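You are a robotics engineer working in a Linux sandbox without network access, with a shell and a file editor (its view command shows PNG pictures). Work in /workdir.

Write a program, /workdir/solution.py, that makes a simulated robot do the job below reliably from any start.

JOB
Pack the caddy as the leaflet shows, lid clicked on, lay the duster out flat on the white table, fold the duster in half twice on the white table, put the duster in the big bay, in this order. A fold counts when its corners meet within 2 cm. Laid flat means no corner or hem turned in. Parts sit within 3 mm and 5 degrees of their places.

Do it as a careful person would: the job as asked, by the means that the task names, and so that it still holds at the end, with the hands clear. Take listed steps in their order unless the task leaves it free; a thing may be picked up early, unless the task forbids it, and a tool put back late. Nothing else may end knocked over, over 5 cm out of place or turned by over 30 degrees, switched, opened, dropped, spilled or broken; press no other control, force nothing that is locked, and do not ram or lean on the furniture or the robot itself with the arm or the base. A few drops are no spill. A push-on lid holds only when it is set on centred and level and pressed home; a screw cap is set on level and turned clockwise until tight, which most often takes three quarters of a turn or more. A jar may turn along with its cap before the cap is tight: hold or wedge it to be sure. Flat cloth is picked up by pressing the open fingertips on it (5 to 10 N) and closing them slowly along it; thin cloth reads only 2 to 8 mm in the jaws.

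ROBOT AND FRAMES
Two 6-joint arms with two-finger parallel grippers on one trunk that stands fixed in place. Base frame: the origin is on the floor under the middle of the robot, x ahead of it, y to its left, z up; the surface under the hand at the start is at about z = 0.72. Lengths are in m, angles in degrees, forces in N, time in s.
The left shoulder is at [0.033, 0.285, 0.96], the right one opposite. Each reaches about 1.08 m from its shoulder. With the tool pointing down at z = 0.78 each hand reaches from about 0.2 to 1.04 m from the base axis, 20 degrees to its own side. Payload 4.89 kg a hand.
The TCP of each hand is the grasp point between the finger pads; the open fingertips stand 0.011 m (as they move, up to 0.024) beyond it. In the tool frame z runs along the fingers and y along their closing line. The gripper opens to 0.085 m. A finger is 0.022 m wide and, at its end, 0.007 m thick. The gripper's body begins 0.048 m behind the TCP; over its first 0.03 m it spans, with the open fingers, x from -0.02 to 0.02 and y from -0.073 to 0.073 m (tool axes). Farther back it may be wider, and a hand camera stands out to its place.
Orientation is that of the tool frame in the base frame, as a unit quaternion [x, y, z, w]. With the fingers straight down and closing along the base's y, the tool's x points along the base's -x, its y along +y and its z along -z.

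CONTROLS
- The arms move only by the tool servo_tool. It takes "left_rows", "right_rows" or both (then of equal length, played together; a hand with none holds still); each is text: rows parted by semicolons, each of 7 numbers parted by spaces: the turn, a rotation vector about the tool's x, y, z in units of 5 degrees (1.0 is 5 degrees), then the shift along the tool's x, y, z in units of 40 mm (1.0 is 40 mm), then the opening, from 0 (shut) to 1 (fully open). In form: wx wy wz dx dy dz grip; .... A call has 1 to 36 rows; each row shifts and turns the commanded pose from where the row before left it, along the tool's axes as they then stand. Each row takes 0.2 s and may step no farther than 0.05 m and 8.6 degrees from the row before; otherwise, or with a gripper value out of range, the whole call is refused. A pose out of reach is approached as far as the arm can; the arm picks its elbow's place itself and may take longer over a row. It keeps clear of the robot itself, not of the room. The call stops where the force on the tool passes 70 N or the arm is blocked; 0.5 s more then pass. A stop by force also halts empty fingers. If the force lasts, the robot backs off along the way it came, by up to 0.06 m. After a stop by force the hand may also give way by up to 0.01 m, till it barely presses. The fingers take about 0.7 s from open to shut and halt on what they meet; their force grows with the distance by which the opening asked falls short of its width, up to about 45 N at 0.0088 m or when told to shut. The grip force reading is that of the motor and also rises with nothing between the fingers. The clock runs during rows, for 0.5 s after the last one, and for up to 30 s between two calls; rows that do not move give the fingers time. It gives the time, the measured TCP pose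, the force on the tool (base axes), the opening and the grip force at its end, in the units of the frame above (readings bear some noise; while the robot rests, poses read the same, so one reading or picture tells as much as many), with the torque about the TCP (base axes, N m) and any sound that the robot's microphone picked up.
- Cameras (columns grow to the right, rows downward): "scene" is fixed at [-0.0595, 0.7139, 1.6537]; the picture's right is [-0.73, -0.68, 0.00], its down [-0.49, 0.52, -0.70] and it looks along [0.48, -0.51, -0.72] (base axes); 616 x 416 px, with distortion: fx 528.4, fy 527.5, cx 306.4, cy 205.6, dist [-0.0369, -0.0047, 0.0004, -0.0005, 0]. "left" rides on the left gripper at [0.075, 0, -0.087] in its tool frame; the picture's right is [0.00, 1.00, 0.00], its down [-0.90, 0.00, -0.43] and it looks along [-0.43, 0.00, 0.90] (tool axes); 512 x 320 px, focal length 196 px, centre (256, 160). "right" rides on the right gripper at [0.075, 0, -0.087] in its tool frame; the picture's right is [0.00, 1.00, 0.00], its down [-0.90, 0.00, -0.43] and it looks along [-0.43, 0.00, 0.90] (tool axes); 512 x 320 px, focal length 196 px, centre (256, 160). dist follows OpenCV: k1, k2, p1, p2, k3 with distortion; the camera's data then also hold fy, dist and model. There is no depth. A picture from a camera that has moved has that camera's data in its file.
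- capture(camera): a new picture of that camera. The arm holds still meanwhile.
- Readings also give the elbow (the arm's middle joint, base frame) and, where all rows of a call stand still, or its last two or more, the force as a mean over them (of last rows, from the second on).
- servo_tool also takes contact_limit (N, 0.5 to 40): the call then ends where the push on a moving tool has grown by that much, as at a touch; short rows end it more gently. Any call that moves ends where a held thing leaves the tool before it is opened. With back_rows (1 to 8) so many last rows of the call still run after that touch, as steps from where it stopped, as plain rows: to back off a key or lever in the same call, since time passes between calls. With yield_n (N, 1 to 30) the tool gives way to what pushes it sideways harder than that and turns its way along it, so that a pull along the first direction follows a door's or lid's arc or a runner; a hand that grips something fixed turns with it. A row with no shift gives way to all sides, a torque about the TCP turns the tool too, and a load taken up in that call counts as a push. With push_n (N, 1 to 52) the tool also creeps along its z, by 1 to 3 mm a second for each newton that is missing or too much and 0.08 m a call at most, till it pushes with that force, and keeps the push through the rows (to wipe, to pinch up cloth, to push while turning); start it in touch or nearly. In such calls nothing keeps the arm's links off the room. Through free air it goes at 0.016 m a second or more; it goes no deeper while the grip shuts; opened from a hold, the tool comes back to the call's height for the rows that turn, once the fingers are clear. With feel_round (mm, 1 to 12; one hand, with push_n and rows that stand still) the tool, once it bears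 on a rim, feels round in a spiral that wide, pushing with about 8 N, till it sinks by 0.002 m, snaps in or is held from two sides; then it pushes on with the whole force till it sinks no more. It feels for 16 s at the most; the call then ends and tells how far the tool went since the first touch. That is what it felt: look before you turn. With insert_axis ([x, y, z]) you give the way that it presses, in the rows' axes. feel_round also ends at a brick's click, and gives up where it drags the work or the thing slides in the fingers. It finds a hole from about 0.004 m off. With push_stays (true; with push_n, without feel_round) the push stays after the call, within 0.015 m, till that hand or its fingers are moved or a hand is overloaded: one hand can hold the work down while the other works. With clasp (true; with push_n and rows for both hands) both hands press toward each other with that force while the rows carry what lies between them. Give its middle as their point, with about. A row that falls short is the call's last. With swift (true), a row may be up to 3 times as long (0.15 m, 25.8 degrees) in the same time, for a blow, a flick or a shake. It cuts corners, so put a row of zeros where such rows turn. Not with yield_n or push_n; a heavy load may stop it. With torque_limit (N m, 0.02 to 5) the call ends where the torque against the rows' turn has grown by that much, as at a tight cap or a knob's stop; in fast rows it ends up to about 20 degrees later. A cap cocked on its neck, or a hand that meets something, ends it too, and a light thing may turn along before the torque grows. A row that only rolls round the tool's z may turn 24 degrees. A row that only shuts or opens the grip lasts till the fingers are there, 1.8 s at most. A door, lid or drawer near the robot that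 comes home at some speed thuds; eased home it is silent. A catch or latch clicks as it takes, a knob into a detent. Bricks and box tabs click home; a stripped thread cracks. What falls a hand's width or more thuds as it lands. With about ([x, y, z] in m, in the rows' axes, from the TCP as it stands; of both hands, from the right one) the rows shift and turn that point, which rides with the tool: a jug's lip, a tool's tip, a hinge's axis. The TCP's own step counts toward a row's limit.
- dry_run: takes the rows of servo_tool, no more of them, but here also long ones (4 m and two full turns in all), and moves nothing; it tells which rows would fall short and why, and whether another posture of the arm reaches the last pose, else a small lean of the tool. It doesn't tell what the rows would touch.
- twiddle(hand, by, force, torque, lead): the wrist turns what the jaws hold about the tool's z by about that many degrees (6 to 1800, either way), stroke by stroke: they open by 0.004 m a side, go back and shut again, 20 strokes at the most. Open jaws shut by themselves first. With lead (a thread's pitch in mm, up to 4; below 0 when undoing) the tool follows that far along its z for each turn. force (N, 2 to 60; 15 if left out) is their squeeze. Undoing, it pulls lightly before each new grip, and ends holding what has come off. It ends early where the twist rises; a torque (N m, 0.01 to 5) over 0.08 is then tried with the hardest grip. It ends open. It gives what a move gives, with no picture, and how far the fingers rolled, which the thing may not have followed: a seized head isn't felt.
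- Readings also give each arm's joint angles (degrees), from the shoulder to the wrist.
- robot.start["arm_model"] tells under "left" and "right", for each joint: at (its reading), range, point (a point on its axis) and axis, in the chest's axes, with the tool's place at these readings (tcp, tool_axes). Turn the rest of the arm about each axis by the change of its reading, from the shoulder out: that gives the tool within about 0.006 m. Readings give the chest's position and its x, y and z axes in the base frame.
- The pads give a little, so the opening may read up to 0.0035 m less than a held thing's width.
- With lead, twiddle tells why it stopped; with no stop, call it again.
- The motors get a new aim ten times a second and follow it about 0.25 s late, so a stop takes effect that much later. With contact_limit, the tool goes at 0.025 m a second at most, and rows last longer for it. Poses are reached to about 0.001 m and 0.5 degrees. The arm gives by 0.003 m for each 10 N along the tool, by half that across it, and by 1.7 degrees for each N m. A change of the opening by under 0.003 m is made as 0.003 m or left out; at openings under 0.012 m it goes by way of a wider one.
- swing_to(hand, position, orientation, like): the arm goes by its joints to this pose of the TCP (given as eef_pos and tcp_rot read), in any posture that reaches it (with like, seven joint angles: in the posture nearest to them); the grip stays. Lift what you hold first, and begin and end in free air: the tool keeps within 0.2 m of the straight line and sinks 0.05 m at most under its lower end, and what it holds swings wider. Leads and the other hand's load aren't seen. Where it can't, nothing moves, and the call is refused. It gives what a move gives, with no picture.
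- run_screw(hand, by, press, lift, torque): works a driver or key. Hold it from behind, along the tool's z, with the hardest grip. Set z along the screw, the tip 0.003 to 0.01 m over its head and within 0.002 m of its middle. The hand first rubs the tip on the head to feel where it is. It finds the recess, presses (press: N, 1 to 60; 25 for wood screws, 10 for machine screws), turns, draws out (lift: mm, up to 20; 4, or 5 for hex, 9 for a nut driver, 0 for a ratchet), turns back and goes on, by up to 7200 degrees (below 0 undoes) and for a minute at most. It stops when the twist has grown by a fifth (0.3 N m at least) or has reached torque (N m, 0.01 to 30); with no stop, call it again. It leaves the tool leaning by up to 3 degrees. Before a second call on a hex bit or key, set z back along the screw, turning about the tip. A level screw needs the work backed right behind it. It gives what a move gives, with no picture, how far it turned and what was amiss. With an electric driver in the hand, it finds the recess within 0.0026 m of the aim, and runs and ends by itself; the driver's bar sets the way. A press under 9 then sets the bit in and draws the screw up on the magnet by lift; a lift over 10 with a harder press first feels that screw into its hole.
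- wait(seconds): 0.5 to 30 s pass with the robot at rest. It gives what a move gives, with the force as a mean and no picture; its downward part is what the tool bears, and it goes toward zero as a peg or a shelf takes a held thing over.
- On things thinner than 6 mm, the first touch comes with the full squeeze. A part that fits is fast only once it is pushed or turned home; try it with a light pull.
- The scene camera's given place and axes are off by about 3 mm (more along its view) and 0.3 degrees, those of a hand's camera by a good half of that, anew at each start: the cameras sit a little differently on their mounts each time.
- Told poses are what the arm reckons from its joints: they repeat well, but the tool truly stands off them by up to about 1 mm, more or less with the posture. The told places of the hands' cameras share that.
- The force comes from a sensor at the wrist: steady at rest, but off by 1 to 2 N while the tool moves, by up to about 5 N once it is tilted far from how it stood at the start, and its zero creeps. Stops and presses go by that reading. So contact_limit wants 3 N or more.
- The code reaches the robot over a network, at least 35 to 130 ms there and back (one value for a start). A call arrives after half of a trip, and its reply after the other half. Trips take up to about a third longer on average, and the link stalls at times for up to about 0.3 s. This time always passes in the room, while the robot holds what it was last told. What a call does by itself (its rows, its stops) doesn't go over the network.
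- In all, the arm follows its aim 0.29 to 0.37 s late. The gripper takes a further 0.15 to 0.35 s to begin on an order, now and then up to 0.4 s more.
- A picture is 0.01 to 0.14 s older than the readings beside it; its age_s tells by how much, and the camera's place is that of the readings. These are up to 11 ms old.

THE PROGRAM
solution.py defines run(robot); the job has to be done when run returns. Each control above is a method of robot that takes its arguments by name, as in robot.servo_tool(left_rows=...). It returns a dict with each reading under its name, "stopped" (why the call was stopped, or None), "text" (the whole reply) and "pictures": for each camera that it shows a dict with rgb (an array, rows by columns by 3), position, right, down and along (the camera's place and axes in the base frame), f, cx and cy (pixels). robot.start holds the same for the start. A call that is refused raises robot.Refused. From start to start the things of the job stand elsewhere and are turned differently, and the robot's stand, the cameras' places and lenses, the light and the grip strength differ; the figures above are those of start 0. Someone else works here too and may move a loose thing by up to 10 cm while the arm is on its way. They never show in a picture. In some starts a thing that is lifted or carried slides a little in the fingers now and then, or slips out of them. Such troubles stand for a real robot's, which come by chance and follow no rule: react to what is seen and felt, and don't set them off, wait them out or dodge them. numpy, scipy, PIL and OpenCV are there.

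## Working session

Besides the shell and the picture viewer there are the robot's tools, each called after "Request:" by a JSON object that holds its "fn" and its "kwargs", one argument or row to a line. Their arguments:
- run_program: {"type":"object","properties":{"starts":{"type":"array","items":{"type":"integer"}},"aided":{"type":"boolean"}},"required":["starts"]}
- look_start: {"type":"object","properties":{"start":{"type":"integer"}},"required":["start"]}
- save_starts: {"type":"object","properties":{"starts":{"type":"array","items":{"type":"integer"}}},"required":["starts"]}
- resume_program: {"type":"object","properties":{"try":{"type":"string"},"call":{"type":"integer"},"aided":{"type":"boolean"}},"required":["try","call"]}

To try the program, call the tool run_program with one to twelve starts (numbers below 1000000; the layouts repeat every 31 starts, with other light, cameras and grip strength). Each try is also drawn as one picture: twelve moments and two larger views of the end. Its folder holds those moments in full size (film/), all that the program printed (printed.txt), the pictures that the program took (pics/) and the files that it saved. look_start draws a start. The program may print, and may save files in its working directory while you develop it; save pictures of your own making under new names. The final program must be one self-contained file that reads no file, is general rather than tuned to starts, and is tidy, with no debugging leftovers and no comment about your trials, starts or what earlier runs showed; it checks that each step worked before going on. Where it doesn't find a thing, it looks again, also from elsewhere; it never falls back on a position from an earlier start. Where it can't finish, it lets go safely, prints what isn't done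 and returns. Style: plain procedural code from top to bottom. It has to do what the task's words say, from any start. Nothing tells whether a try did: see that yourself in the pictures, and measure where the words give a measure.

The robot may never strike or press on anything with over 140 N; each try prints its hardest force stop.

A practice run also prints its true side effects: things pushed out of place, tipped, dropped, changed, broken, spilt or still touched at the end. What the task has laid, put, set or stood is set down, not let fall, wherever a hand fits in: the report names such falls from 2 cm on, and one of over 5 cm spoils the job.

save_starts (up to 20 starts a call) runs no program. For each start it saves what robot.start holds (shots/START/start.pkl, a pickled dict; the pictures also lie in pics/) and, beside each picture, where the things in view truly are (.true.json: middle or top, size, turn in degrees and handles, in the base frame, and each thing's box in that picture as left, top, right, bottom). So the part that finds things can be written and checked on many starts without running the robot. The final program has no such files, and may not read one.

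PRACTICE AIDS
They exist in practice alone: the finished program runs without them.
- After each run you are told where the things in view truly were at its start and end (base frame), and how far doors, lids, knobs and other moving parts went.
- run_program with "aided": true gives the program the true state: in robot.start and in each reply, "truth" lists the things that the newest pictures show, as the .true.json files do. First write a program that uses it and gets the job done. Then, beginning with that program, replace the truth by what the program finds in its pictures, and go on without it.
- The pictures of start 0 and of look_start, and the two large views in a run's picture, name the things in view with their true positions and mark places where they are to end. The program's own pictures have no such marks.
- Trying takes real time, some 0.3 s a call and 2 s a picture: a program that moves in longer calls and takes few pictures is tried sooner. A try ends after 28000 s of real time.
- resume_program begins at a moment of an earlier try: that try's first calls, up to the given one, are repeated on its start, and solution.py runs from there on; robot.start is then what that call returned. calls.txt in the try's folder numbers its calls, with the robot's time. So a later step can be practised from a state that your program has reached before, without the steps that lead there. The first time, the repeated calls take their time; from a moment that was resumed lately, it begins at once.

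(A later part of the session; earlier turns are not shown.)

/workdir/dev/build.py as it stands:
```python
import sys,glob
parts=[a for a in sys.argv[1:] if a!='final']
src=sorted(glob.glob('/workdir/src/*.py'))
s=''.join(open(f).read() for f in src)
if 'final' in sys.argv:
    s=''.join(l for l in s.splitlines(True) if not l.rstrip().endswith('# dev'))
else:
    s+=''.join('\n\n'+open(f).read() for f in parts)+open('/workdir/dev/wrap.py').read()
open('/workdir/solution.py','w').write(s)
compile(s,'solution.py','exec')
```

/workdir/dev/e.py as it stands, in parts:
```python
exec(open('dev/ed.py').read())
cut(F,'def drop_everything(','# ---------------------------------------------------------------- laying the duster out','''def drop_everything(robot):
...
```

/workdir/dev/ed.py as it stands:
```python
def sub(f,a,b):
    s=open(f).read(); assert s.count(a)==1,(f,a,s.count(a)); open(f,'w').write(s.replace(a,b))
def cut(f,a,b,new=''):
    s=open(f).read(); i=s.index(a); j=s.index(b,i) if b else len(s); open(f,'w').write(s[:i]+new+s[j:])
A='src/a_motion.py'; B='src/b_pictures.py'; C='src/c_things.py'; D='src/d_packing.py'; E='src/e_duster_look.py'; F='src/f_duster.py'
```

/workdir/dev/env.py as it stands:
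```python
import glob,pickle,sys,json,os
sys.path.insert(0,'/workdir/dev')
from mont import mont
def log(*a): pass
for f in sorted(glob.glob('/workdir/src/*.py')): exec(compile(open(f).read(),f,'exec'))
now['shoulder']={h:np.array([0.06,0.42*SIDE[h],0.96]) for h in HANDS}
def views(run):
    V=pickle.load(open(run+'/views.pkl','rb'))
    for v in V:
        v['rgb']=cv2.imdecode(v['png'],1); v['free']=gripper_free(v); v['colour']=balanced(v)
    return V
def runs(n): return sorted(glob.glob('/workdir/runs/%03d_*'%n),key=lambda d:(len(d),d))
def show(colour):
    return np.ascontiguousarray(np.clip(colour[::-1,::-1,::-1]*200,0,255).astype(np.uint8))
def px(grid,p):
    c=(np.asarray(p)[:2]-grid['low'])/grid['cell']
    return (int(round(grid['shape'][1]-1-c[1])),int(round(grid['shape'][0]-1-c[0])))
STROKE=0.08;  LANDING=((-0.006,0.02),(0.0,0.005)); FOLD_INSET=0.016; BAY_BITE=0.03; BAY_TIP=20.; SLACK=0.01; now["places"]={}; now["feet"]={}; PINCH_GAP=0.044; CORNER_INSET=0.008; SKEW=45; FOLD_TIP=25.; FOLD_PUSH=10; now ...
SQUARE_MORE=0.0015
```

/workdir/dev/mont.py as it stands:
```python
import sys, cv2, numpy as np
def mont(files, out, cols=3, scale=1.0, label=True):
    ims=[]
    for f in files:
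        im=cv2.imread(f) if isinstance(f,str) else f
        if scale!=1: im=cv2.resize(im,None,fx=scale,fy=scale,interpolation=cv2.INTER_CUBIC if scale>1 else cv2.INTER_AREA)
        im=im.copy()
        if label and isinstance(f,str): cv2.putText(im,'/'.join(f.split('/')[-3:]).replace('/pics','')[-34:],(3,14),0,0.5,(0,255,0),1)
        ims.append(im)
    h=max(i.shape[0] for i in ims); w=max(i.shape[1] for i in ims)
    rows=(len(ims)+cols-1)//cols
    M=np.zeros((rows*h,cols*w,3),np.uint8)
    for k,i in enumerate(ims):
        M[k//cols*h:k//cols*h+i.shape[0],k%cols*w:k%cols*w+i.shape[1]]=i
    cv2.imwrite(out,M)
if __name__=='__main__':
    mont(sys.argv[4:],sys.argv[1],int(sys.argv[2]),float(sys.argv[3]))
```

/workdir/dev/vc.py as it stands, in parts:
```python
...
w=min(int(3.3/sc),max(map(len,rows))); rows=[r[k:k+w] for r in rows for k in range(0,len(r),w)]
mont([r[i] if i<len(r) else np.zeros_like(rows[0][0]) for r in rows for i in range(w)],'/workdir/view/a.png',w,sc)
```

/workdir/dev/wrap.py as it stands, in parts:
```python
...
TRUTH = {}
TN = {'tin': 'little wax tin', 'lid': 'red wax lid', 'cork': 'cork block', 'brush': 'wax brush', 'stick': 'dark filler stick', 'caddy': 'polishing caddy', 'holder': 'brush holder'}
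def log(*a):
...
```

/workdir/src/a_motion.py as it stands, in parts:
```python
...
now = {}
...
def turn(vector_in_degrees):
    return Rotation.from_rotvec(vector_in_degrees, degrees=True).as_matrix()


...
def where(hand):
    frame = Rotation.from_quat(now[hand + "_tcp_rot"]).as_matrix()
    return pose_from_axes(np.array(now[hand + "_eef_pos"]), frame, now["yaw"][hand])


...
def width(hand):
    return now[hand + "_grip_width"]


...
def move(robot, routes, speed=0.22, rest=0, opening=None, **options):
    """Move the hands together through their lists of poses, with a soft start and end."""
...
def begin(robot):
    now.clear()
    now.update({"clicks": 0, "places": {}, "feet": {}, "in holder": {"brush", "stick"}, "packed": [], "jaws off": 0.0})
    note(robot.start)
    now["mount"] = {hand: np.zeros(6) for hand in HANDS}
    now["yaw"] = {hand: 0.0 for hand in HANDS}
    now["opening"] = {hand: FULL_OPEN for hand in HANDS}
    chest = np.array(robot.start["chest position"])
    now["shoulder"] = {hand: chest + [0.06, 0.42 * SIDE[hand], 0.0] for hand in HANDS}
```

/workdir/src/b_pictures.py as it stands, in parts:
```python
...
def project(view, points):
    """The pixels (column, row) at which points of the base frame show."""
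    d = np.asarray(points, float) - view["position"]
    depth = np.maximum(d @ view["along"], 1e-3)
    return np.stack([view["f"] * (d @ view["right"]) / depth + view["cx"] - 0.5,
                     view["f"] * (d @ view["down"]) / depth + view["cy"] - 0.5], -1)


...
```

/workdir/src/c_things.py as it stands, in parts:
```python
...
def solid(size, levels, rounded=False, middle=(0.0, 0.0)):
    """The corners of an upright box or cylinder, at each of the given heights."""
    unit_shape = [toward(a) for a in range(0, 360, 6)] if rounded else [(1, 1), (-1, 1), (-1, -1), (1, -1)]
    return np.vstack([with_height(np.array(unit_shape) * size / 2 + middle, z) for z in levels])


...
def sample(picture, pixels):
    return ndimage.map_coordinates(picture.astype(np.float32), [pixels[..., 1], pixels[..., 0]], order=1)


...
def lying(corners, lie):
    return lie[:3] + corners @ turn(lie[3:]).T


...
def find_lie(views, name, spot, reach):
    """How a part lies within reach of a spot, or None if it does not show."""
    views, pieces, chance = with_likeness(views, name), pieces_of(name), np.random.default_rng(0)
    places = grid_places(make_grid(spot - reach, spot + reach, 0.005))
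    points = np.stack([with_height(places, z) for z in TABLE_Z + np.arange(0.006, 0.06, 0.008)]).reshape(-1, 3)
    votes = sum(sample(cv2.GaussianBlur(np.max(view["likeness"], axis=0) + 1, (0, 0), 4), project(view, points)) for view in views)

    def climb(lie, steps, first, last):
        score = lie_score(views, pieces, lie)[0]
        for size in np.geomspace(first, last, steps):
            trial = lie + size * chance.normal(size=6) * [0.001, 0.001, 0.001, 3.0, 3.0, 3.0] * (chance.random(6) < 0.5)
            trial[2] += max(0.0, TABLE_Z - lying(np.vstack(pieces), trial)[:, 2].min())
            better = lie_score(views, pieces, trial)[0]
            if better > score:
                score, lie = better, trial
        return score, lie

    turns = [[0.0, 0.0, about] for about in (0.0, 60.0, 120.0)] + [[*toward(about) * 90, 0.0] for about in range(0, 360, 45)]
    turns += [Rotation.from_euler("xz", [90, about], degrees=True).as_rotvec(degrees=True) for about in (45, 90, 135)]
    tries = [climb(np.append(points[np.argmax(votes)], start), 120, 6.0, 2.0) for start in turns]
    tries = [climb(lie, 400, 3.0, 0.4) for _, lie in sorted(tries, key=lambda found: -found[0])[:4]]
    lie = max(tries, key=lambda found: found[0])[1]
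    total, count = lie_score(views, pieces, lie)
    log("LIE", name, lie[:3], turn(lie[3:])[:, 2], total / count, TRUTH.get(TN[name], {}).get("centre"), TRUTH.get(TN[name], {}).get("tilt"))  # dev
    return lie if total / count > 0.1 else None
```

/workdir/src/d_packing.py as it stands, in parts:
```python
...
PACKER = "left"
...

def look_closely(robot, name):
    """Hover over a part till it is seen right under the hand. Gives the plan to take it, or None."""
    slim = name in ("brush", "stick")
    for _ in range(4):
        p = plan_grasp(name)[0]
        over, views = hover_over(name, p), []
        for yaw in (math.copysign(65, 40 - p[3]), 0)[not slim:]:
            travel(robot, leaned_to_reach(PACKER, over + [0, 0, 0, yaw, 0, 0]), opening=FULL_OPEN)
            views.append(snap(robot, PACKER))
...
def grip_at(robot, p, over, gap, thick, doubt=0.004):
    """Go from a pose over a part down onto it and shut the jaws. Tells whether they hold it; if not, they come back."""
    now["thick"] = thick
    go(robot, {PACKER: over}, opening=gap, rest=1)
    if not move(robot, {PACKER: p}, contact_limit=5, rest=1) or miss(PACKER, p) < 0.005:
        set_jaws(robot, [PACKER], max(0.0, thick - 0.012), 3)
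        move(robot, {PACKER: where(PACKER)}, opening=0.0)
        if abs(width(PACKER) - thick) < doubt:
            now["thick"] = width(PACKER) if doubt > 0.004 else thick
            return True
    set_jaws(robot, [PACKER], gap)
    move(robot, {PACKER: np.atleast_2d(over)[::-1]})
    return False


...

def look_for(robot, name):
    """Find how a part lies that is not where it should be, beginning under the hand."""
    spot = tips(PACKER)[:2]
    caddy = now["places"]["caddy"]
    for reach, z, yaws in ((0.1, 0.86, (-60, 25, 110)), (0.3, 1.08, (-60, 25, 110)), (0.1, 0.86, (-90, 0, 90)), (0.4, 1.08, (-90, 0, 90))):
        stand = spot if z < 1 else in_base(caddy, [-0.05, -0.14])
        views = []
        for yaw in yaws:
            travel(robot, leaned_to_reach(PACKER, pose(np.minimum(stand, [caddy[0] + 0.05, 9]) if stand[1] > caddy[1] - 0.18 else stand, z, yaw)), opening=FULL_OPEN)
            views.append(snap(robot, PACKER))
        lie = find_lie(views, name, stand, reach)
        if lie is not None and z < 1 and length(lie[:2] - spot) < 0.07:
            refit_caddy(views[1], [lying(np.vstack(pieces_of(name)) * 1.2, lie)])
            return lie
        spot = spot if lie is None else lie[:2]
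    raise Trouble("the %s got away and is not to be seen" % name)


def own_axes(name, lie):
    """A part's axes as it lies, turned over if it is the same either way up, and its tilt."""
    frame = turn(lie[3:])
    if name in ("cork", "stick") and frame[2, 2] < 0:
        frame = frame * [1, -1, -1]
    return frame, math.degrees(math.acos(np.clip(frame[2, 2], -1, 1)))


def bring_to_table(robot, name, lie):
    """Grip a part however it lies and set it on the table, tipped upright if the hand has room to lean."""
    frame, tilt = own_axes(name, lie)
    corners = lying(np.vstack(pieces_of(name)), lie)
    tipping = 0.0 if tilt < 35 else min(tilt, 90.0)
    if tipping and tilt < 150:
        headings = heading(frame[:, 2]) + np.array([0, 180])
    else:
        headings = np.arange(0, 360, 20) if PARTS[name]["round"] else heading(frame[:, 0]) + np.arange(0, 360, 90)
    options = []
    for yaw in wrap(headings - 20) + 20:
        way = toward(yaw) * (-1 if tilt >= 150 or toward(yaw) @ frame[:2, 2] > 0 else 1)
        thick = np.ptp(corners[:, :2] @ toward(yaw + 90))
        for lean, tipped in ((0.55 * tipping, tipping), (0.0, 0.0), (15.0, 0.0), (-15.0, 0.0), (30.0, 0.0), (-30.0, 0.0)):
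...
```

```bash
cd /workdir && grep -E '^(LIE|BRING|HELD|SITS)|left the tool|heard' runs/019_start167/log.txt | cut -c1-200 | head -30; cat > dev/t.py <<'E'
from env import *
V=views('/workdir/runs/019_start167')
ims=[]
for i,v in enumerate(V):
    t=v['truth'].get('red wax lid')
    if 'look_for' in v['who'] and i%3==0 or ('look_closely' in v['who'] and t and i<22):
        c=np.array(t.get('middle',t.get('centre',t.get('top'))))
        u=project(v,c); x,y=int(u[0]),int(u[1])
        im=cv2.copyMakeBorder(v['rgb'][...,::-1],70,70,70,70,0)[max(y,0):y+140,max(x,0):x+140]
        if im.shape[:2]==(140,140):
            im=cv2.resize(im,(210,210)); cv2.putText(im,str(i),(2,16),0,0.55,(0,0,0),1); ims.append(im)
print(t)
mont(ims,'/workdir/view/a.png',6,1)
E
cd dev && python3 t.py
```

```text
HELD tin [0.0005, 0.0009] -0.0012 1.0
SITS tin [-0.0002, 0.0002, -0.2296] 1.0
#34 58.6 carry<aim<put_in   L11[0.5796 0.3901 0.7865|15.6 -0.2 -0.0] F[0.5, -0.2, -0.3] w0.0172 stopped in row 6 (left hand): the held thing left the tool; the commanded pose is now the measured one
LIE lid [0.6022, 0.3466, 0.7459] [-0.7791, 0.0262, -0.6263] 0.2957 [0.6, 0.345, 0.745] 32
BRING lid 128.7791 3.7336 [0.5842, 0.3472, 0.7655, -1.9267, 49.472, -1.6642] 0.0535 [-40.4771, 1.3616]
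LIE lid [0.7019, 0.1836, 0.7273] [0.0411, 0.052, 0.9978] 0.4676 [0.702, 0.183, 0.725] 180
HELD lid [-0.0013, 0.0002] 0.0003 1.0
HELD lid [-0.0, 0.0003] 0.0001 1.0
#82 205.6 carry<set_down<put_in   L14[0.6908 0.2046 0.7592|0.0 -0.5 0.1] F[0.3, -0.3, 0.0] w0.0376 stopped in row 14 (left hand): the held thing left the tool; the commanded pose is now the measured o
LIE lid [0.6868, 0.22, 0.7265] [0.0263, 0.0045, 0.9996] 0.4268 [0.687, 0.219, 0.725] 180
HELD lid [-0.0009, 0.0002] 0.0012 1.0
HELD lid [-0.0002, -0.0004] 0.0001 1.0
LIE lid [0.6887, 0.2066, 0.7267] [0.0194, 0.0084, 0.9998] 0.4864 [0.689, 0.205, 0.725] 180
HELD lid [-0.0009, -0.0] 0.0008 1.0
HELD lid [0.0, 0.0] 0.0005 1.0
LIE lid [0.6889, 0.2065, 0.7264] [-0.0052, 0.0064, 1.0] 0.5076 [0.689, 0.205, 0.725] 180
HELD lid [-0.0012, 0.0001] 0.0008 1.0
HELD lid [0.0002, -0.0001] -0.0001 1.0
LIE lid [0.6877, 0.2059, 0.7267] [0.0044, 0.0464, -0.9989] 0.4525 [0.688, 0.205, 0.725] 180
BRING lid 177.3278 -0.0125 [0.7015, 0.1944, 0.7436, -40.0, -37.9192, 31.818] 0.0539 [31.0248, -26.0329]
LIE lid [0.7173, 0.2094, 0.727] [0.0554, -0.0032, 0.9985] 0.5414 [0.718, 0.208, 0.725] 180
HELD lid [-0.002, -0.0001] 0.0013 1.0
HELD lid [0.0001, 0.0001] 0.0001 1.0
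LIE lid [0.6884, 0.2067, 0.7268] [0.0337, 0.0346, 0.9988] 0.543 [0.689, 0.206, 0.725] 180
{'name': 'red wax lid', 'centre': [0.689, 0.206, 0.725], 'size': [0.054, 0.053, 0.011], 'yaw': 153.0, 'tilt': 180, 'foot_top_z': [0.72, 0.731]}
```

View /workdir/view/a.png

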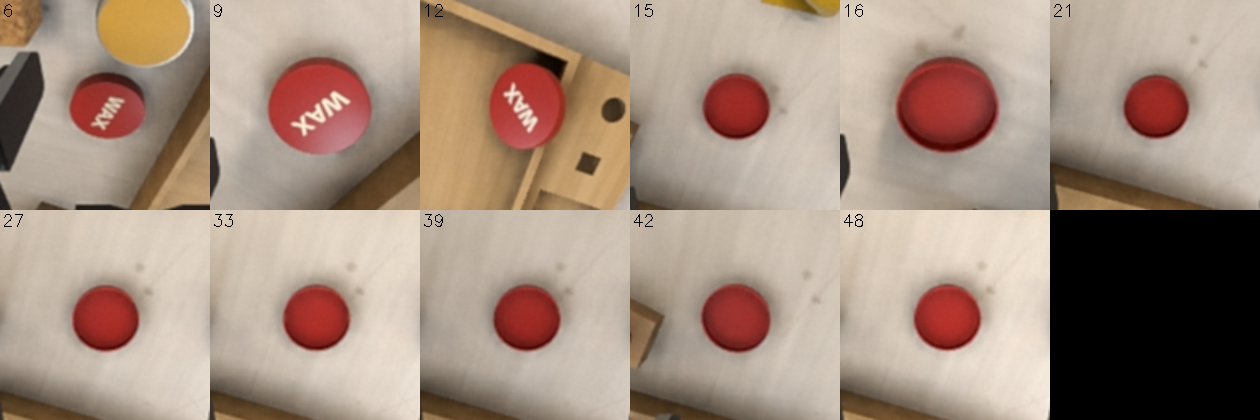

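```bash
cd /workdir && grep -h 'grip_at<take<put_in   L1' runs/019_*/log.txt | grep -o 'w0.03[0-9]*' | sort | uniq -c; python3 - <<'E'
exec(open('dev/ed.py').read())
sub(C,'''    return lie if total / count > 0.1 else None
''','''    if name == "lid" and (turn(lie[3:])[2, 2] > 0) != shows_lettering(views, lie):
        lie[3:] = Rotation.from_matrix(turn(lie[3:]) * [1, -1, -1]).as_rotvec(degrees=True)
    return lie if total / count > 0.1 else None


def shows_lettering(views, lie):
    """Whether the face of the lid that is turned up has pale letters on it, as its top has."""
    face = np.vstack([solid((size, size), (math.copysign(0.005, turn(lie[3:])[2, 2]),), True) for size in (0.008, 0.016, 0.024, 0.03)])
    shares = []
    for view in views:
        pixels = project(view, lying(face, lie))
        red, green = sample(view["colour"][..., 0], pixels), sample(view["colour"][..., 1], pixels)
        shown = sample(view["free"], pixels) > 0.99
        if shown.mean() > 0.7:
            paleness = (green / red)[shown]
            shares.append(np.mean(paleness > np.percentile(paleness, 20) + 0.2))
    log("LETTERS", np.array(shares))  # dev
    return not shares or np.median(shares) > 0.08
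''')
sub(D,'''    tipping = 0.0 if tilt < 35 else min(tilt, 90.0)
''','''    tipping = 0.0 if tilt < 35 else min(tilt, 112.0 if name == "lid" else 90.0)
''')
sub(D,'''    """A part's axes as it lies, turned over if it is the same either way up, and its tilt."""
    frame = turn(lie[3:])
''','''    """A part's axes as it lies, turned over if it is the same either way up, and its tilt.

    The cork is nearly square in section: it counts as being on its side only if the jaws last found it so."""
    frame = turn(lie[3:])
    if name == "cork" and (abs(frame[2, 1]) > abs(frame[2, 2])) != (0.026 < now["felt"] < 0.0315):
        frame = frame @ turn([90, 0, 0])
''')
sub(D,'''        move(robot, {PACKER: where(PACKER)}, opening=0.0)
        if abs(width(PACKER) - thick) < doubt:
''','''        move(robot, {PACKER: where(PACKER)}, opening=0.0)
        now["felt"] = width(PACKER)
        if abs(width(PACKER) - thick) < doubt:
''')
sub(A,'"jaws off": 0.0}','"jaws off": 0.0, "felt": 0.0}')
E
cat > dev/t.py <<'E'
from env import *
import env
env.log=lambda *a: print(*[np.round(x,2) if isinstance(x,np.ndarray) else x for x in a])
import glob
for d in sorted(glob.glob('/workdir/runs/01[3-9]_*')):
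    try: txt=open(d+'/log.txt').read()
    except: continue
    if 'LIE lid' not in txt: continue
    V=views(d); L=txt.split('\n'); n=0
    for k,l in enumerate(L):
        if l.startswith('LIE lid'):
            i=int([x for x in L[:k] if ' capture ' in x][-1].split()[2])
            import re; a=[eval(x) for x in re.findall(r'\[[^\]]*\]',l)]
            z=np.array(a[1]); rv=Rotation.align_vectors([z],[[0,0,1]])[0].as_rotvec(degrees=True)
            print(d[-12:],l.split()[-1],end=' '); shows_lettering(V[i-2:i+1],np.append(a[0],rv)); n+=1
            if n>2: break
E
cd dev && python3 t.py
```

```text
      3 w0.0347
      3 w0.0348
      3 w0.0349
      1 w0.0350
      1 w0.0352
/014_start12 41 LETTERS [0.21 0.6  0.55]
/014_start12 41 LETTERS [0.52 0.5 ]
/014_start12 41 LETTERS [0.21 0.54 0.5 ]
/014_start21 180 LETTERS [0. 0. 0.]
/014_start21 180 LETTERS [0. 0. 0.]
/014_start21 180 LETTERS [0. 0. 0.]
/014_start22 17 LETTERS [0.49 0.46 0.34]
/014_start22 0 LETTERS [0.43 0.45 0.45]
/014_start61 32 LETTERS [0.53 0.46 0.46]
/014_start61 0 LETTERS [0.52 0.51 0.52]
s/014_start7 20 LETTERS [0.41 0.35 0.47]
s/014_start7 0 LETTERS [0.5  0.5  0.51]
019_start167 32 LETTERS [0.52 0.58 0.46]
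019_start167 180 LETTERS [0. 0. 0.]
019_start167 180 LETTERS [0. 0. 0.]
```

```bash
cd /workdir && python3 dev/build.py dev/x4.py
```

```text
(no output)
```

Request:
{"fn": "run_program", "kwargs": {
  "starts": [179,180,181,182,183,184,185,186,187,188,189,190],
  "aided": true
}}

```text
start 179: the program ran to its end; ended at 682 s after 307 calls; force stops 0; side effects: none; picture: runs/020_start179/film.png
truly, at the start (base frame, m): little wax tin middle [0.568, 0.054, 0.736], turned -95.0 degrees; cork block middle [0.707, 0.043, 0.735], turned -112.0 degrees; dark filler stick middle [0.839, -0.007, 0.755], turned -61.0 degrees; wax brush middle [0.795, -0.031, 0.767], turned -61.0 degrees; red wax lid middle [0.578, -0.02, 0.725], turned 2.0 degrees; duster middle [0.71, -0.283, 0.748], its own corners [[0.767, -0.275, 0.724], [0.752, -0.372, 0.721], [0.733, -0.254, 0.776], [0.647, -0.235, 0.725]], 17% lying open; big bay top [0.744, 0.21, 0.725], turned -90.0 degrees; polishing caddy middle [0.708, 0.21, 0.734], turned -90.0 degrees; brush holder middle [0.817, -0.019, 0.73], turned -61.0 degrees
truly, at the end (base frame, m): little wax tin middle [0.596, 0.279, 0.742], turned -126.0 degrees; cork block middle [0.596, 0.215, 0.741], turned -90.0 degrees; dark filler stick middle [0.596, 0.168, 0.756], turned -180.0 degrees; wax brush middle [0.596, 0.126, 0.768], turned -82.0 degrees; red wax lid middle [0.596, 0.279, 0.758], turned -18.0 degrees; duster middle [0.804, -0.305, 0.729], its own corners [[0.654, -0.347, 0.724], [0.765, -0.367, 0.735], [0.675, -0.275, 0.721], [0.855, -0.176, 0.724]], 40% lying open; big bay top [0.746, 0.21, 0.725], turned -90.0 degrees; brush holder middle [0.818, -0.02, 0.73], turned -62.0 degrees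; polishing caddy middle [0.71, 0.209, 0.734], turned -90.0 degrees
<run_path>.Trouble: the duster would not lie flat

start 180: the program ran to its end; ended at 713 s after 339 calls; force stops 0; side effects: none; picture: runs/020_start180/film.png
truly, at the start (base frame, m): little wax tin middle [0.516, 0.16, 0.736], turned 73.0 degrees; cork block middle [0.437, 0.172, 0.735], turned -123.0 degrees; dark filler stick middle [0.751, 0.16, 0.755], turned -83.0 degrees; wax brush middle [0.701, 0.154, 0.767], turned -83.0 degrees; red wax lid middle [0.41, 0.036, 0.725], turned -102.0 degrees; duster middle [0.605, -0.066, 0.743], its own corners [[0.656, -0.092, 0.724], [0.611, -0.17, 0.721], [0.669, -0.082, 0.721], [0.636, 0.031, 0.721]], 20% lying open; white table top [0.667, 0.09, 0.72], turned -90.0 degrees; big bay top [0.594, 0.36, 0.725], turned -90.0 degrees; polishing caddy middle [0.558, 0.36, 0.734], turned -90.0 degrees; caddy leaflet middle [0.869, 0.422, 0.853], turned -90.0 degrees; brush holder middle [0.726, 0.157, 0.73], turned -83.0 degrees
truly, at the end (base frame, m): cork block middle [0.444, 0.365, 0.741], turned -90.0 degrees; dark filler stick middle [0.444, 0.317, 0.756], turned 180.0 degrees; red wax lid middle [0.445, 0.428, 0.758], turned -125.0 degrees; duster middle [0.598, -0.084, 0.722], its own corners [[0.764, -0.254, 0.726], [0.761, 0.074, 0.731], [0.44, 0.087, 0.722], [0.431, -0.24, 0.721]], 98% lying open; white table top [0.667, 0.09, 0.72], turned -90.0 degrees; big bay top [0.595, 0.358, 0.725], turned -90.0 degrees; brush holder middle [0.726, 0.157, 0.73], turned -83.0 degrees; polishing caddy middle [0.559, 0.358, 0.734], turned -90.0 degrees; caddy leaflet middle [0.869, 0.422, 0.853], turned -90.0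 degrees
<run_path>.Trouble: the duster would not lie flat

start 181: the program ran to its end; ended at 680 s after 320 calls; force stops 0; side effects: none; picture: runs/020_start181/film.png
truly, at the start (base frame, m): little wax tin middle [0.505, 0.002, 0.736], turned -35.0 degrees; cork block middle [0.582, 0.083, 0.735], turned 101.0 degrees; dark filler stick middle [0.721, 0.091, 0.755], turned -89.0 degrees; wax brush middle [0.671, 0.09, 0.767], turned -89.0 degrees; red wax lid middle [0.609, 0.007, 0.725], turned 73.0 degrees; duster middle [0.612, -0.233, 0.744], its own corners [[0.675, -0.242, 0.724], [0.635, -0.334, 0.721], [0.583, -0.21, 0.785], [0.608, -0.133, 0.721]], 21% lying open; white table top [0.667, -0.01, 0.72], turned -90.0 degrees; big bay top [0.594, 0.26, 0.725], turned -90.0 degrees; polishing caddy middle [0.558, 0.26, 0.734], turned -90.0 degrees; brush holder middle [0.696, 0.091, 0.73], turned -89.0 degrees; caddy leaflet middle [0.869, 0.28, 0.853], turned -90.0 degrees
truly, at the end (base frame, m): little wax tin middle [0.445, 0.33, 0.742], turned -57.0 degrees; cork block middle [0.443, 0.267, 0.741], turned 89.0 degrees; dark filler stick middle [0.444, 0.219, 0.756], turned 179.0 degrees; wax brush middle [0.443, 0.177, 0.768], turned -109.0 degrees; red wax lid middle [0.445, 0.33, 0.758], turned 42.0 degrees; duster middle [0.631, -0.137, 0.724], its own corners [[0.476, 0.019, 0.729], [0.753, 0.017, 0.73], [0.749, -0.301, 0.729], [0.492, -0.307, 0.721]], 81% lying open; white table top [0.667, -0.01, 0.72], turned -90.0 degrees; big bay top [0.595, 0.259, 0.725], turned -90.0 degrees; brush holder middle [0.696, 0.091, 0.73], turned -89.0 degrees; polishing caddy middle [0.559, 0.259, 0.734], turned -90.0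 degrees; caddy leaflet middle [0.869, 0.28, 0.853], turned -90.0 degrees
<run_path>.Trouble: the duster would not lie flat

start 182: the program ran to its end; ended at 777 s after 358 calls; force stops 0; side effects: none; picture: runs/020_start182/film.png
truly, at the start (base frame, m): little wax tin middle [0.472, -0.015, 0.736], turned -77.0 degrees; cork block middle [0.702, -0.053, 0.735], turned -55.0 degrees; dark filler stick middle [0.723, 0.054, 0.755], turned -98.0 degrees; wax brush middle [0.674, 0.061, 0.767], turned -98.0 degrees; red wax lid middle [0.561, -0.009, 0.725], turned 15.0 degrees; duster middle [0.644, -0.256, 0.75], its own corners [[0.697, -0.252, 0.724], [0.678, -0.36, 0.721], [0.668, -0.222, 0.774], [0.569, -0.159, 0.721]], 18% lying open; white table top [0.717, -0.06, 0.72], turned -90.0 degrees; big bay top [0.644, 0.21, 0.725], turned -90.0 degrees; caddy leaflet middle [0.891, 0.3, 0.853], turned -95.0 degrees; polishing caddy middle [0.608, 0.21, 0.734], turned -90.0 degrees; brush holder middle [0.699, 0.057, 0.73], turned -98.0 degrees
truly, at the end (base frame, m): wax brush middle [0.493, 0.125, 0.768], turned -118.0 degrees; duster middle [0.645, -0.174, 0.723], its own corners [[0.797, -0.344, 0.725], [0.821, -0.051, 0.737], [0.535, 0.008, 0.721], [0.468, -0.315, 0.721]], 91% lying open; white table top [0.717, -0.06, 0.72], turned -90.0 degrees; brush holder middle [0.699, 0.057, 0.73], turned -98.0 degrees; polishing caddy middle [0.608, 0.208, 0.734], turned -90.0 degrees; caddy leaflet middle [0.891, 0.3, 0.853], turned -95.0 degrees
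<run_path>.Trouble: the duster would not lie flat

start 183: the program ran to its end; ended at 665 s after 338 calls; force stops 0; side effects: none; picture: runs/020_start183/film.png
truly, at the start (base frame, m): little wax tin middle [0.57, 0.198, 0.736], turned -84.0 degrees; cork block middle [0.785, 0.156, 0.735], turned 65.0 degrees; dark filler stick middle [0.716, 0.202, 0.755], turned -83.0 degrees; wax brush middle [0.667, 0.196, 0.767], turned -83.0 degrees; red wax lid middle [0.869, 0.102, 0.725], turned 62.0 degrees; duster middle [0.647, -0.052, 0.746], its own corners [[0.706, -0.055, 0.727], [0.681, -0.15, 0.721], [0.697, -0.034, 0.743], [0.645, 0.039, 0.721]], 16% lying open; big bay top [0.694, 0.41, 0.725], turned -90.0 degrees; polishing caddy middle [0.658, 0.41, 0.734], turned -90.0 degrees; brush holder middle [0.691, 0.199, 0.73], turned -83.0 degrees
truly, at the end (base frame, m): little wax tin middle [0.544, 0.48, 0.742], turned -104.0 degrees; cork block middle [0.544, 0.416, 0.741], turned 90.0 degrees; dark filler stick middle [0.543, 0.367, 0.756], turned 180.0 degrees; wax brush middle [0.543, 0.326, 0.768], turned -102.0 degrees; red wax lid middle [0.544, 0.48, 0.758], turned 41.0 degrees; duster middle [0.77, -0.021, 0.726], its own corners [[0.63, -0.129, 0.727], [0.793, -0.215, 0.721], [0.676, 0.08, 0.733], [0.801, 0.088, 0.721]], 46% lying open; white table top [0.767, 0.14, 0.72], turned -90.0 degrees; big bay top [0.694, 0.409, 0.725], turned -90.0 degrees; brush holder middle [0.691, 0.199, 0.73], turned -83.0 degrees; polishing caddy middle [0.658, 0.409, 0.734], turned -90.0 degrees; caddy leaflet middle [0.978, 0.5, 0.853], turned -90.0 degrees
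<run_path>.Trouble: the duster would not lie flat

start 184: the program ran to its end; ended at 690 s after 321 calls; force stops 0; side effects: none; picture: runs/020_start184/film.png
truly, at the start (base frame, m): little wax tin middle [0.42, 0.0, 0.736], turned -57.0 degrees; cork block middle [0.573, 0.093, 0.735], turned 103.0 degrees; dark filler stick middle [0.713, 0.028, 0.755], turned -64.0 degrees; wax brush middle [0.668, 0.007, 0.767], turned -64.0 degrees; red wax lid middle [0.481, 0.1, 0.725], turned -28.0 degrees; duster middle [0.609, -0.211, 0.742], its own corners [[0.673, -0.245, 0.721], [0.592, -0.315, 0.721], [0.606, -0.184, 0.776], [0.608, -0.118, 0.721]], 19% lying open; white table top [0.667, -0.01, 0.72], turned -90.0 degrees; big bay top [0.594, 0.26, 0.725], turned -90.0 degrees; polishing caddy middle [0.558, 0.26, 0.734], turned -90.0 degrees; caddy leaflet middle [0.868, 0.336, 0.853], turned -88.0 degrees; brush holder middle [0.69, 0.018, 0.73], turned -64.0 degrees
truly, at the end (base frame, m): red wax lid middle [0.443, 0.331, 0.758], turned -59.0 degrees; duster middle [0.616, -0.267, 0.723], its own corners [[0.493, -0.452, 0.721], [0.428, -0.148, 0.723], [0.747, -0.072, 0.726], [0.785, -0.383, 0.734]], 92% lying open; white table top [0.667, -0.01, 0.72], turned -90.0 degrees; brush holder middle [0.69, 0.018, 0.73], turned -64.0 degrees; polishing caddy middle [0.558, 0.261, 0.734], turned -90.0 degrees
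<run_path>.Trouble: the duster would not lie flat

start 185: the program ran to its end; ended at 598 s after 308 calls; force stops 0; side effects: none; picture: runs/020_start185/film.png
truly, at the start (base frame, m): little wax tin middle [0.621, 0.079, 0.736], turned 86.0 degrees; cork block middle [0.915, -0.041, 0.735], turned -39.0 degrees; dark filler stick middle [0.872, 0.111, 0.755], turned -89.0 degrees; wax brush middle [0.822, 0.109, 0.767], turned -89.0 degrees; red wax lid middle [0.701, 0.083, 0.725], turned -85.0 degrees; duster middle [0.786, -0.153, 0.748], its own corners [[0.822, -0.169, 0.721], [0.791, -0.243, 0.722], [0.84, -0.147, 0.787], [0.809, -0.06, 0.721]], 17% lying open; white table top [0.817, -0.01, 0.72], turned -90.0 degrees; big bay top [0.744, 0.26, 0.725], turned -90.0 degrees; polishing caddy middle [0.708, 0.26, 0.734], turned -90.0 degrees; brush holder middle [0.847, 0.11, 0.73], turned -89.0 degrees
truly, at the end (base frame, m): little wax tin middle [0.593, 0.331, 0.742], turned 65.0 degrees; cork block middle [0.592, 0.268, 0.741], turned -91.0 degrees; dark filler stick middle [0.591, 0.219, 0.756], turned -180.0 degrees; wax brush middle [0.592, 0.177, 0.768], turned -109.0 degrees; red wax lid middle [0.593, 0.331, 0.758], turned -104.0 degrees; duster middle [0.707, -0.111, 0.722], its own corners [[0.864, 0.061, 0.722], [0.874, -0.261, 0.721], [0.55, -0.288, 0.724], [0.536, 0.041, 0.726]], 97% lying open; white table top [0.817, -0.01, 0.72], turned -90.0 degrees; big bay top [0.743, 0.26, 0.725], turned -90.0 degrees; polishing caddy middle [0.707, 0.26, 0.734], turned -90.0 degrees; brush holder middle [0.847, 0.111, 0.73], turned -89.0 degrees
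<run_path>.Trouble: the duster would not lie flat

start 186: the program ran to its end; ended at 719 s after 331 calls; force stops 10, the hardest at 70 N; side effects: none; picture: runs/020_start186/film.png
truly, at the start (base frame, m): little wax tin middle [0.292, 0.03, 0.736], turned 120.0 degrees; cork block middle [0.388, 0.03, 0.735], turned -6.0 degrees; dark filler stick middle [0.547, 0.043, 0.755], turned -90.0 degrees; wax brush middle [0.497, 0.043, 0.767], turned -90.0 degrees; red wax lid middle [0.557, -0.062, 0.725], turned 7.0 degrees; duster middle [0.465, -0.225, 0.744], its own corners [[0.506, -0.272, 0.721], [0.454, -0.365, 0.721], [0.537, -0.259, 0.735], [0.399, -0.083, 0.721]], 21% lying open; white table top [0.517, -0.06, 0.72], turned -90.0 degrees; big bay top [0.444, 0.21, 0.725], turned -90.0 degrees; caddy leaflet middle [0.718, 0.281, 0.853], turned -91.0 degrees; brush holder middle [0.522, 0.043, 0.73], turned -90.0 degrees; polishing caddy middle [0.408, 0.21, 0.734], turned -90.0 degrees
truly, at the end (base frame, m): cork block middle [0.292, 0.215, 0.741], turned -91.0 degrees; dark filler stick middle [0.293, 0.167, 0.756], turned 179.0 degrees; wax brush middle [0.293, 0.125, 0.768], turned -109.0 degrees; red wax lid middle [0.293, 0.278, 0.759], turned -19.0 degrees; duster middle [0.428, -0.171, 0.723], its own corners [[0.583, 0.0, 0.726], [0.582, -0.327, 0.722], [0.296, -0.331, 0.73], [0.285, -0.028, 0.721]], 85% lying open; white table top [0.517, -0.06, 0.72], turned -90.0 degrees; brush holder middle [0.522, 0.043, 0.73], turned -90.0 degrees; polishing caddy middle [0.407, 0.208, 0.734], turned -90.0 degrees
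<run_path>.Trouble: the duster would not lie flat

start 187: the program ran to its end; ended at 711 s after 325 calls; force stops 0; side effects: none; picture: runs/020_start187/film.png
truly, at the start (base frame, m): little wax tin middle [0.442, 0.018, 0.736], turned 42.0 degrees; cork block middle [0.64, -0.016, 0.735], turned 15.0 degrees; dark filler stick middle [0.754, 0.097, 0.755], turned -88.0 degrees; wax brush middle [0.704, 0.095, 0.767], turned -88.0 degrees; red wax lid middle [0.556, 0.032, 0.725], turned -164.0 degrees; duster middle [0.57, -0.231, 0.751], its own corners [[0.625, -0.23, 0.721], [0.617, -0.347, 0.721], [0.642, -0.243, 0.735], [0.513, -0.122, 0.721]], 17% lying open; white table top [0.667, -0.01, 0.72], turned -90.0 degrees; big bay top [0.594, 0.26, 0.725], turned -90.0 degrees; polishing caddy middle [0.558, 0.26, 0.734], turned -90.0 degrees; brush holder middle [0.729, 0.096, 0.73], turned -88.0 degrees; caddy leaflet middle [0.848, 0.356, 0.853], turned -86.0 degrees
truly, at the end (base frame, m): little wax tin middle [0.447, 0.331, 0.742], turned 18.0 degrees; cork block middle [0.446, 0.267, 0.741], turned -91.0 degrees; dark filler stick middle [0.445, 0.22, 0.756], turned 179.0 degrees; wax brush middle [0.445, 0.178, 0.768], turned -109.0 degrees; red wax lid middle [0.447, 0.331, 0.758], turned 177.0 degrees; duster middle [0.512, -0.149, 0.725], its own corners [[0.405, 0.005, 0.721], [0.41, -0.32, 0.73], [0.669, -0.285, 0.721], [0.61, 0.031, 0.723]], 72% lying open; white table top [0.667, -0.01, 0.72], turned -90.0 degrees; big bay top [0.597, 0.259, 0.725], turned -91.0 degrees; polishing caddy middle [0.561, 0.26, 0.734], turned -91.0 degrees; brush holder middle [0.729, 0.097, 0.73], turned -89.0 degrees
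<run_path>.Trouble: the duster would not lie flat

start 188: the program ran to its end; ended at 652 s after 313 calls; force stops 0; side effects: none; picture: runs/020_start188/film.png
truly, at the start (base frame, m): little wax tin middle [0.422, 0.07, 0.736], turned -107.0 degrees; cork block middle [0.63, 0.014, 0.735], turned -127.0 degrees; dark filler stick middle [0.692, 0.105, 0.755], turned -95.0 degrees; wax brush middle [0.642, 0.109, 0.767], turned -95.0 degrees; red wax lid middle [0.546, 0.09, 0.725], turned -95.0 degrees; duster middle [0.549, -0.238, 0.745], its own corners [[0.614, -0.241, 0.722], [0.565, -0.352, 0.721], [0.602, -0.243, 0.773], [0.505, -0.115, 0.721]], 21% lying open; white table top [0.667, -0.01, 0.72], turned -90.0 degrees; big bay top [0.594, 0.26, 0.725], turned -90.0 degrees; polishing caddy middle [0.558, 0.26, 0.734], turned -90.0 degrees; caddy leaflet middle [0.868, 0.345, 0.853], turned -87.0 degrees; brush holder middle [0.667, 0.107, 0.73], turned -95.0 degrees
truly, at the end (base frame, m): little wax tin middle [0.445, 0.329, 0.742], turned -127.0 degrees; cork block middle [0.444, 0.265, 0.741], turned -90.0 degrees; dark filler stick middle [0.445, 0.216, 0.756], turned 180.0 degrees; wax brush middle [0.445, 0.175, 0.768], turned -117.0 degrees; red wax lid middle [0.445, 0.329, 0.758], turned -114.0 degrees; duster middle [0.623, -0.097, 0.723], its own corners [[0.464, 0.072, 0.723], [0.497, -0.23, 0.742], [0.748, -0.269, 0.73], [0.756, 0.052, 0.733]], 84% lying open; white table top [0.667, -0.01, 0.72], turned -90.0 degrees; big bay top [0.596, 0.259, 0.725], turned -90.0 degrees; brush holder middle [0.667, 0.107, 0.73], turned -95.0 degrees; polishing caddy middle [0.56, 0.259, 0.734], turned -90.0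 degrees; caddy leaflet middle [0.868, 0.345, 0.853], turned -87.0 degrees
<run_path>.Trouble: the duster would not lie flat

start 189: the program ran to its end; ended at 852 s after 405 calls; force stops 0; side effects: none; picture: runs/020_start189/film.png
truly, at the start (base frame, m): little wax tin middle [0.571, 0.244, 0.736], turned -88.0 degrees; cork block middle [0.653, 0.251, 0.735], turned 77.0 degrees; dark filler stick middle [0.884, 0.192, 0.755], turned -56.0 degrees; wax brush middle [0.843, 0.164, 0.767], turned -56.0 degrees; red wax lid middle [0.675, 0.168, 0.725], turned 48.0 degrees; duster middle [0.675, -0.049, 0.745], its own corners [[0.736, -0.051, 0.721], [0.725, -0.161, 0.721], [0.719, -0.049, 0.765], [0.594, 0.073, 0.725]], 18% lying open; white table top [0.817, 0.14, 0.72], turned -90.0 degrees; big bay top [0.744, 0.41, 0.725], turned -90.0 degrees; polishing caddy middle [0.708, 0.41, 0.734], turned -90.0 degrees
truly, at the end (base frame, m): little wax tin middle [0.593, 0.48, 0.742], turned -108.0 degrees; cork block middle [0.593, 0.417, 0.741], turned 90.0 degrees; dark filler stick middle [0.592, 0.367, 0.756], turned 180.0 degrees; wax brush middle [0.593, 0.327, 0.768], turned -78.0 degrees; red wax lid middle [0.593, 0.48, 0.758], turned 28.0 degrees; duster middle [0.752, 0.33, 0.741], its own corners [[0.852, 0.352, 0.741], [0.692, 0.158, 0.733], [0.822, 0.192, 0.724], [0.761, 0.447, 0.726]], 37% lying open; white table top [0.817, 0.14, 0.72], turned -90.0 degrees; big bay top [0.743, 0.409, 0.725], turned -90.0 degrees; caddy leaflet middle [1.012, 0.502, 0.853], turned -86.0 degrees; polishing caddy middle [0.707, 0.409, 0.734], turned -90.0 degrees; corner cap middle [0.588, -0.675, 0.739], turned -90.0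 degrees; corner cap middle [0.588, -0.717, 0.739], turned -90.0 degrees; brush holder middle [0.864, 0.178, 0.73], turned -56.0 degrees; corner cap middle [0.588, -0.759, 0.739], turned -90.0 degrees; corner cap middle [0.588, -0.801, 0.739], turned -90.0 degrees; upright divider middle [0.753, -0.675, 0.768], turned -90.0 degrees

start 190: the program ran to its end; ended at 692 s after 339 calls; force stops 0; side effects: none; picture: runs/020_start190/film.png
truly, at the start (base frame, m): little wax tin middle [0.748, 0.176, 0.736], turned 82.0 degrees; cork block middle [0.771, 0.092, 0.735], turned -96.0 degrees; dark filler stick middle [0.882, 0.174, 0.755], turned -95.0 degrees; wax brush middle [0.832, 0.178, 0.767], turned -95.0 degrees; red wax lid middle [0.591, 0.178, 0.725], turned 36.0 degrees; duster middle [0.667, -0.084, 0.744], its own corners [[0.697, -0.107, 0.721], [0.642, -0.182, 0.724], [0.736, -0.105, 0.721], [0.676, 0.031, 0.721]], 15% lying open; white table top [0.817, 0.09, 0.72], turned -90.0 degrees; big bay top [0.744, 0.36, 0.725], turned -90.0 degrees; polishing caddy middle [0.708, 0.36, 0.734], turned -90.0 degrees; caddy leaflet middle [1.012, 0.447, 0.853], turned -93.0 degrees
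truly, at the end (base frame, m): little wax tin middle [0.593, 0.429, 0.742], turned 59.0 degrees; cork block middle [0.592, 0.366, 0.741], turned -90.0 degrees; dark filler stick middle [0.592, 0.318, 0.756], turned 180.0 degrees; wax brush middle [0.593, 0.276, 0.768], turned -116.0 degrees; red wax lid middle [0.593, 0.429, 0.759], turned 16.0 degrees; duster middle [0.703, -0.071, 0.723], its own corners [[0.862, -0.242, 0.722], [0.868, 0.081, 0.723], [0.542, 0.088, 0.721], [0.548, -0.218, 0.725]], 91% lying open; white table top [0.817, 0.09, 0.72], turned -90.0 degrees; big bay top [0.743, 0.359, 0.725], turned -90.0 degrees; brush holder middle [0.857, 0.177, 0.73], turned -95.0 degrees; polishing caddy middle [0.707, 0.36, 0.734], turned -90.0 degrees
<run_path>.Trouble: the duster would not lie flat
```

```bash
cd /workdir; dev/sm 020 | cut -c1-420; grep -m3 -B6 'force on the tool' runs/020_start186/log.txt | grep -v '^   K' | tail -5 | cut -c1-260;  grep -E 'passed|70' runs/020_start186/log.txt | grep stopped | head -3 | cut -c1-330
```

```text
179 in 0.036 pinch 14 spread 14 gap1 0.054 | N:15 d:20 d:26 l:63 l:72 l:59 l:58 r1.1 !duster slipped l:17 d:22 l:24 d:29
180 in 0.036 pinch 14 spread 6 gap1 0.03 | N:17 l:27 l:48 l:70 r1.2 l:74 l:68 l0.0 l:89 l:83 l0.8 l:83 r1.2 l:88 l0.0 l:86 r1.2
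181 in 0.023 pinch 8 spread 14 gap1 0.054 | N:20 l:38 !arm did not l:17 d:23 l:44 r0.0 l:43 d:29 l:70 l0.0 l:87 r0.0 l:89 l:88
182 in 0.023 pinch 8 spread 14 gap1 0.03 | N:16 l:33 l:52 l0.0 l0.0 l:89 r0.0 l:94(s19 c18 h4) l:88 !arm did not l:27 d:25 l:36 l:59 l:87
183 in 0.023 pinch 14 spread 14 gap1 0.03 | N:14 l:34 l:39 r0.0 l:35 l:34 r0.0 l:27 d:36 l:29 l0.0 l0.0 l0.0 !pinch did not l:29 l:34 l:40
184 in 0.023 pinch 8 spread 6 gap1 0.03 | N:17 d:22 l:31 l:38 r0.0 l:87 l:91(s36 c13 h3) l1.2 l:94(s19 c13 h3) l1.2 l:92(s20 c29 h5) l:91(s25 c12 h4) l:90(s46 c13 h4) l:95(s21 c12 h3)
185 in 0.023 pinch 8 spread 14 gap1 0.03 | N:17 d:29 l:83 l:98(s6 c12 h2) r0.7 l:91(s44 c9 h7) l:91(s29 c7 h12) r1.0 !arm did not l:87 l:91(s34 c14 h9) r1.0 l:94(s13 c13 h8) s:96(s8 c10 h5) s:97(s6 c8 h4)
186 in 0.023 pinch 14 spread 14 gap1 0.03 | N:18 l:29 l:42 l:84 l:90(s29 c10 h8) l:92(s23 c8 h9) l:93(s8 c27 h20) r0.0 l:87 l:86 r0.0 l:84 l:87 r0.0
187 in 0.048 pinch 14 spread 14 gap1 0.03 | N:16 d:25 l:69 r0.0 l:79 !duster slipped l:17 l:26 l:30 d:41 l:36 l:64 r0.0 r0.8 l:69
188 in 0.023 pinch 8 spread 14 gap1 0.054 | N:20 l:40 l:53 r0.0 l:90(s37 c15 h7) l:95(s11 c11 h2) l:64 !duster slipped l:18 d:34 l:58 d:32 l:46
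189 in 0.023 pinch 8 spread 14 gap1 0.054 | N:16 l:37 l:78 l1.2 l:88 r0.0 l:95(s13 c13 h3) l:94(s11 c8 h6) l:97(s4 c5 h6) s:98(s3 c5 h3) s:99(s3 c4 h2) s:99(s4 c4 h2)  || flat 0.99 l2.4 r2.1  || fold1 [37, 50] l0.0 r2.1 !pinch no good l2.1 r2.1  || fold2 206 l6.9  || bay 297
190 in 0.023 pinch 8 spread 6 gap1 0.054 | N:13 l:63 l0.4 l:95(s15 c9 h6) l:85 l0.0 l:75 r0.0 l:64 l:84 l:93(s26 c10 h13) l:83 l:80 l:91(s37 c15 h9) l0.0
#68 135.0 carry<aim<put_in   L2[0.4956 0.0419 0.7987|19.8 0.1 -0.1] F[-0.1, -0.2, -0.6] w0.0158
#69 137.7 carry<aim<put_in   L10[0.2921 0.1264 0.8091|0.0 -0.1 -0.3] F[0.1, -0.2, 0.1] w0.0158
#70 capture 17 left aim<put_in<pack [[0.506, -0.272, 0.721], [0.454, -0.365, 0.721], [0.537, -0.259, 0.735], [0.399, -0.083, 0.721]] 0.21 0.779
CADDY [0.0003, 0.0001, 0.0706] 1.0
#71 140.3 lower_in<put_in<pack {'contact_limit': 5}  L1[0.2920 0.1262 0.7726|0.0 0.3 -0.2] F[-0.5, -0.2, 0.4] w0.0158 stopped in row 1 (left hand): the force on the tool changed by as much as was asked; the commanded pose now lies on the row's line, as far alo
   K [[395, -354, 749], [325, -310, 732], [426, -138, 721], [417, -64, 725]] stops so far: 1, the hardest at 70 N stopped in row 5 (right hand): the force on the tool passed its limit at 70 N (the readings are from after the stop); the commanded pose is now the measured one
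   K [[373, -333, 726], [314, -314, 721], [426, -157, 725], [437, -87, 724]] stops so far: 2, the hardest at 70 N stopped in row 14 (right hand): the force on the tool passed its limit at 70 N (the readings are from after the stop); the commanded pose is now the measured one
   K [[212, -319, 1028], [175, -152, 880], [255, -62, 1007], [250, -45, 961]] stops so far: 2, the hardest at 70 N stopped in row 23 (left hand): the force on the tool changed by as much as was asked; the commanded pose now lies on the row's line, as far along as the tool got
```

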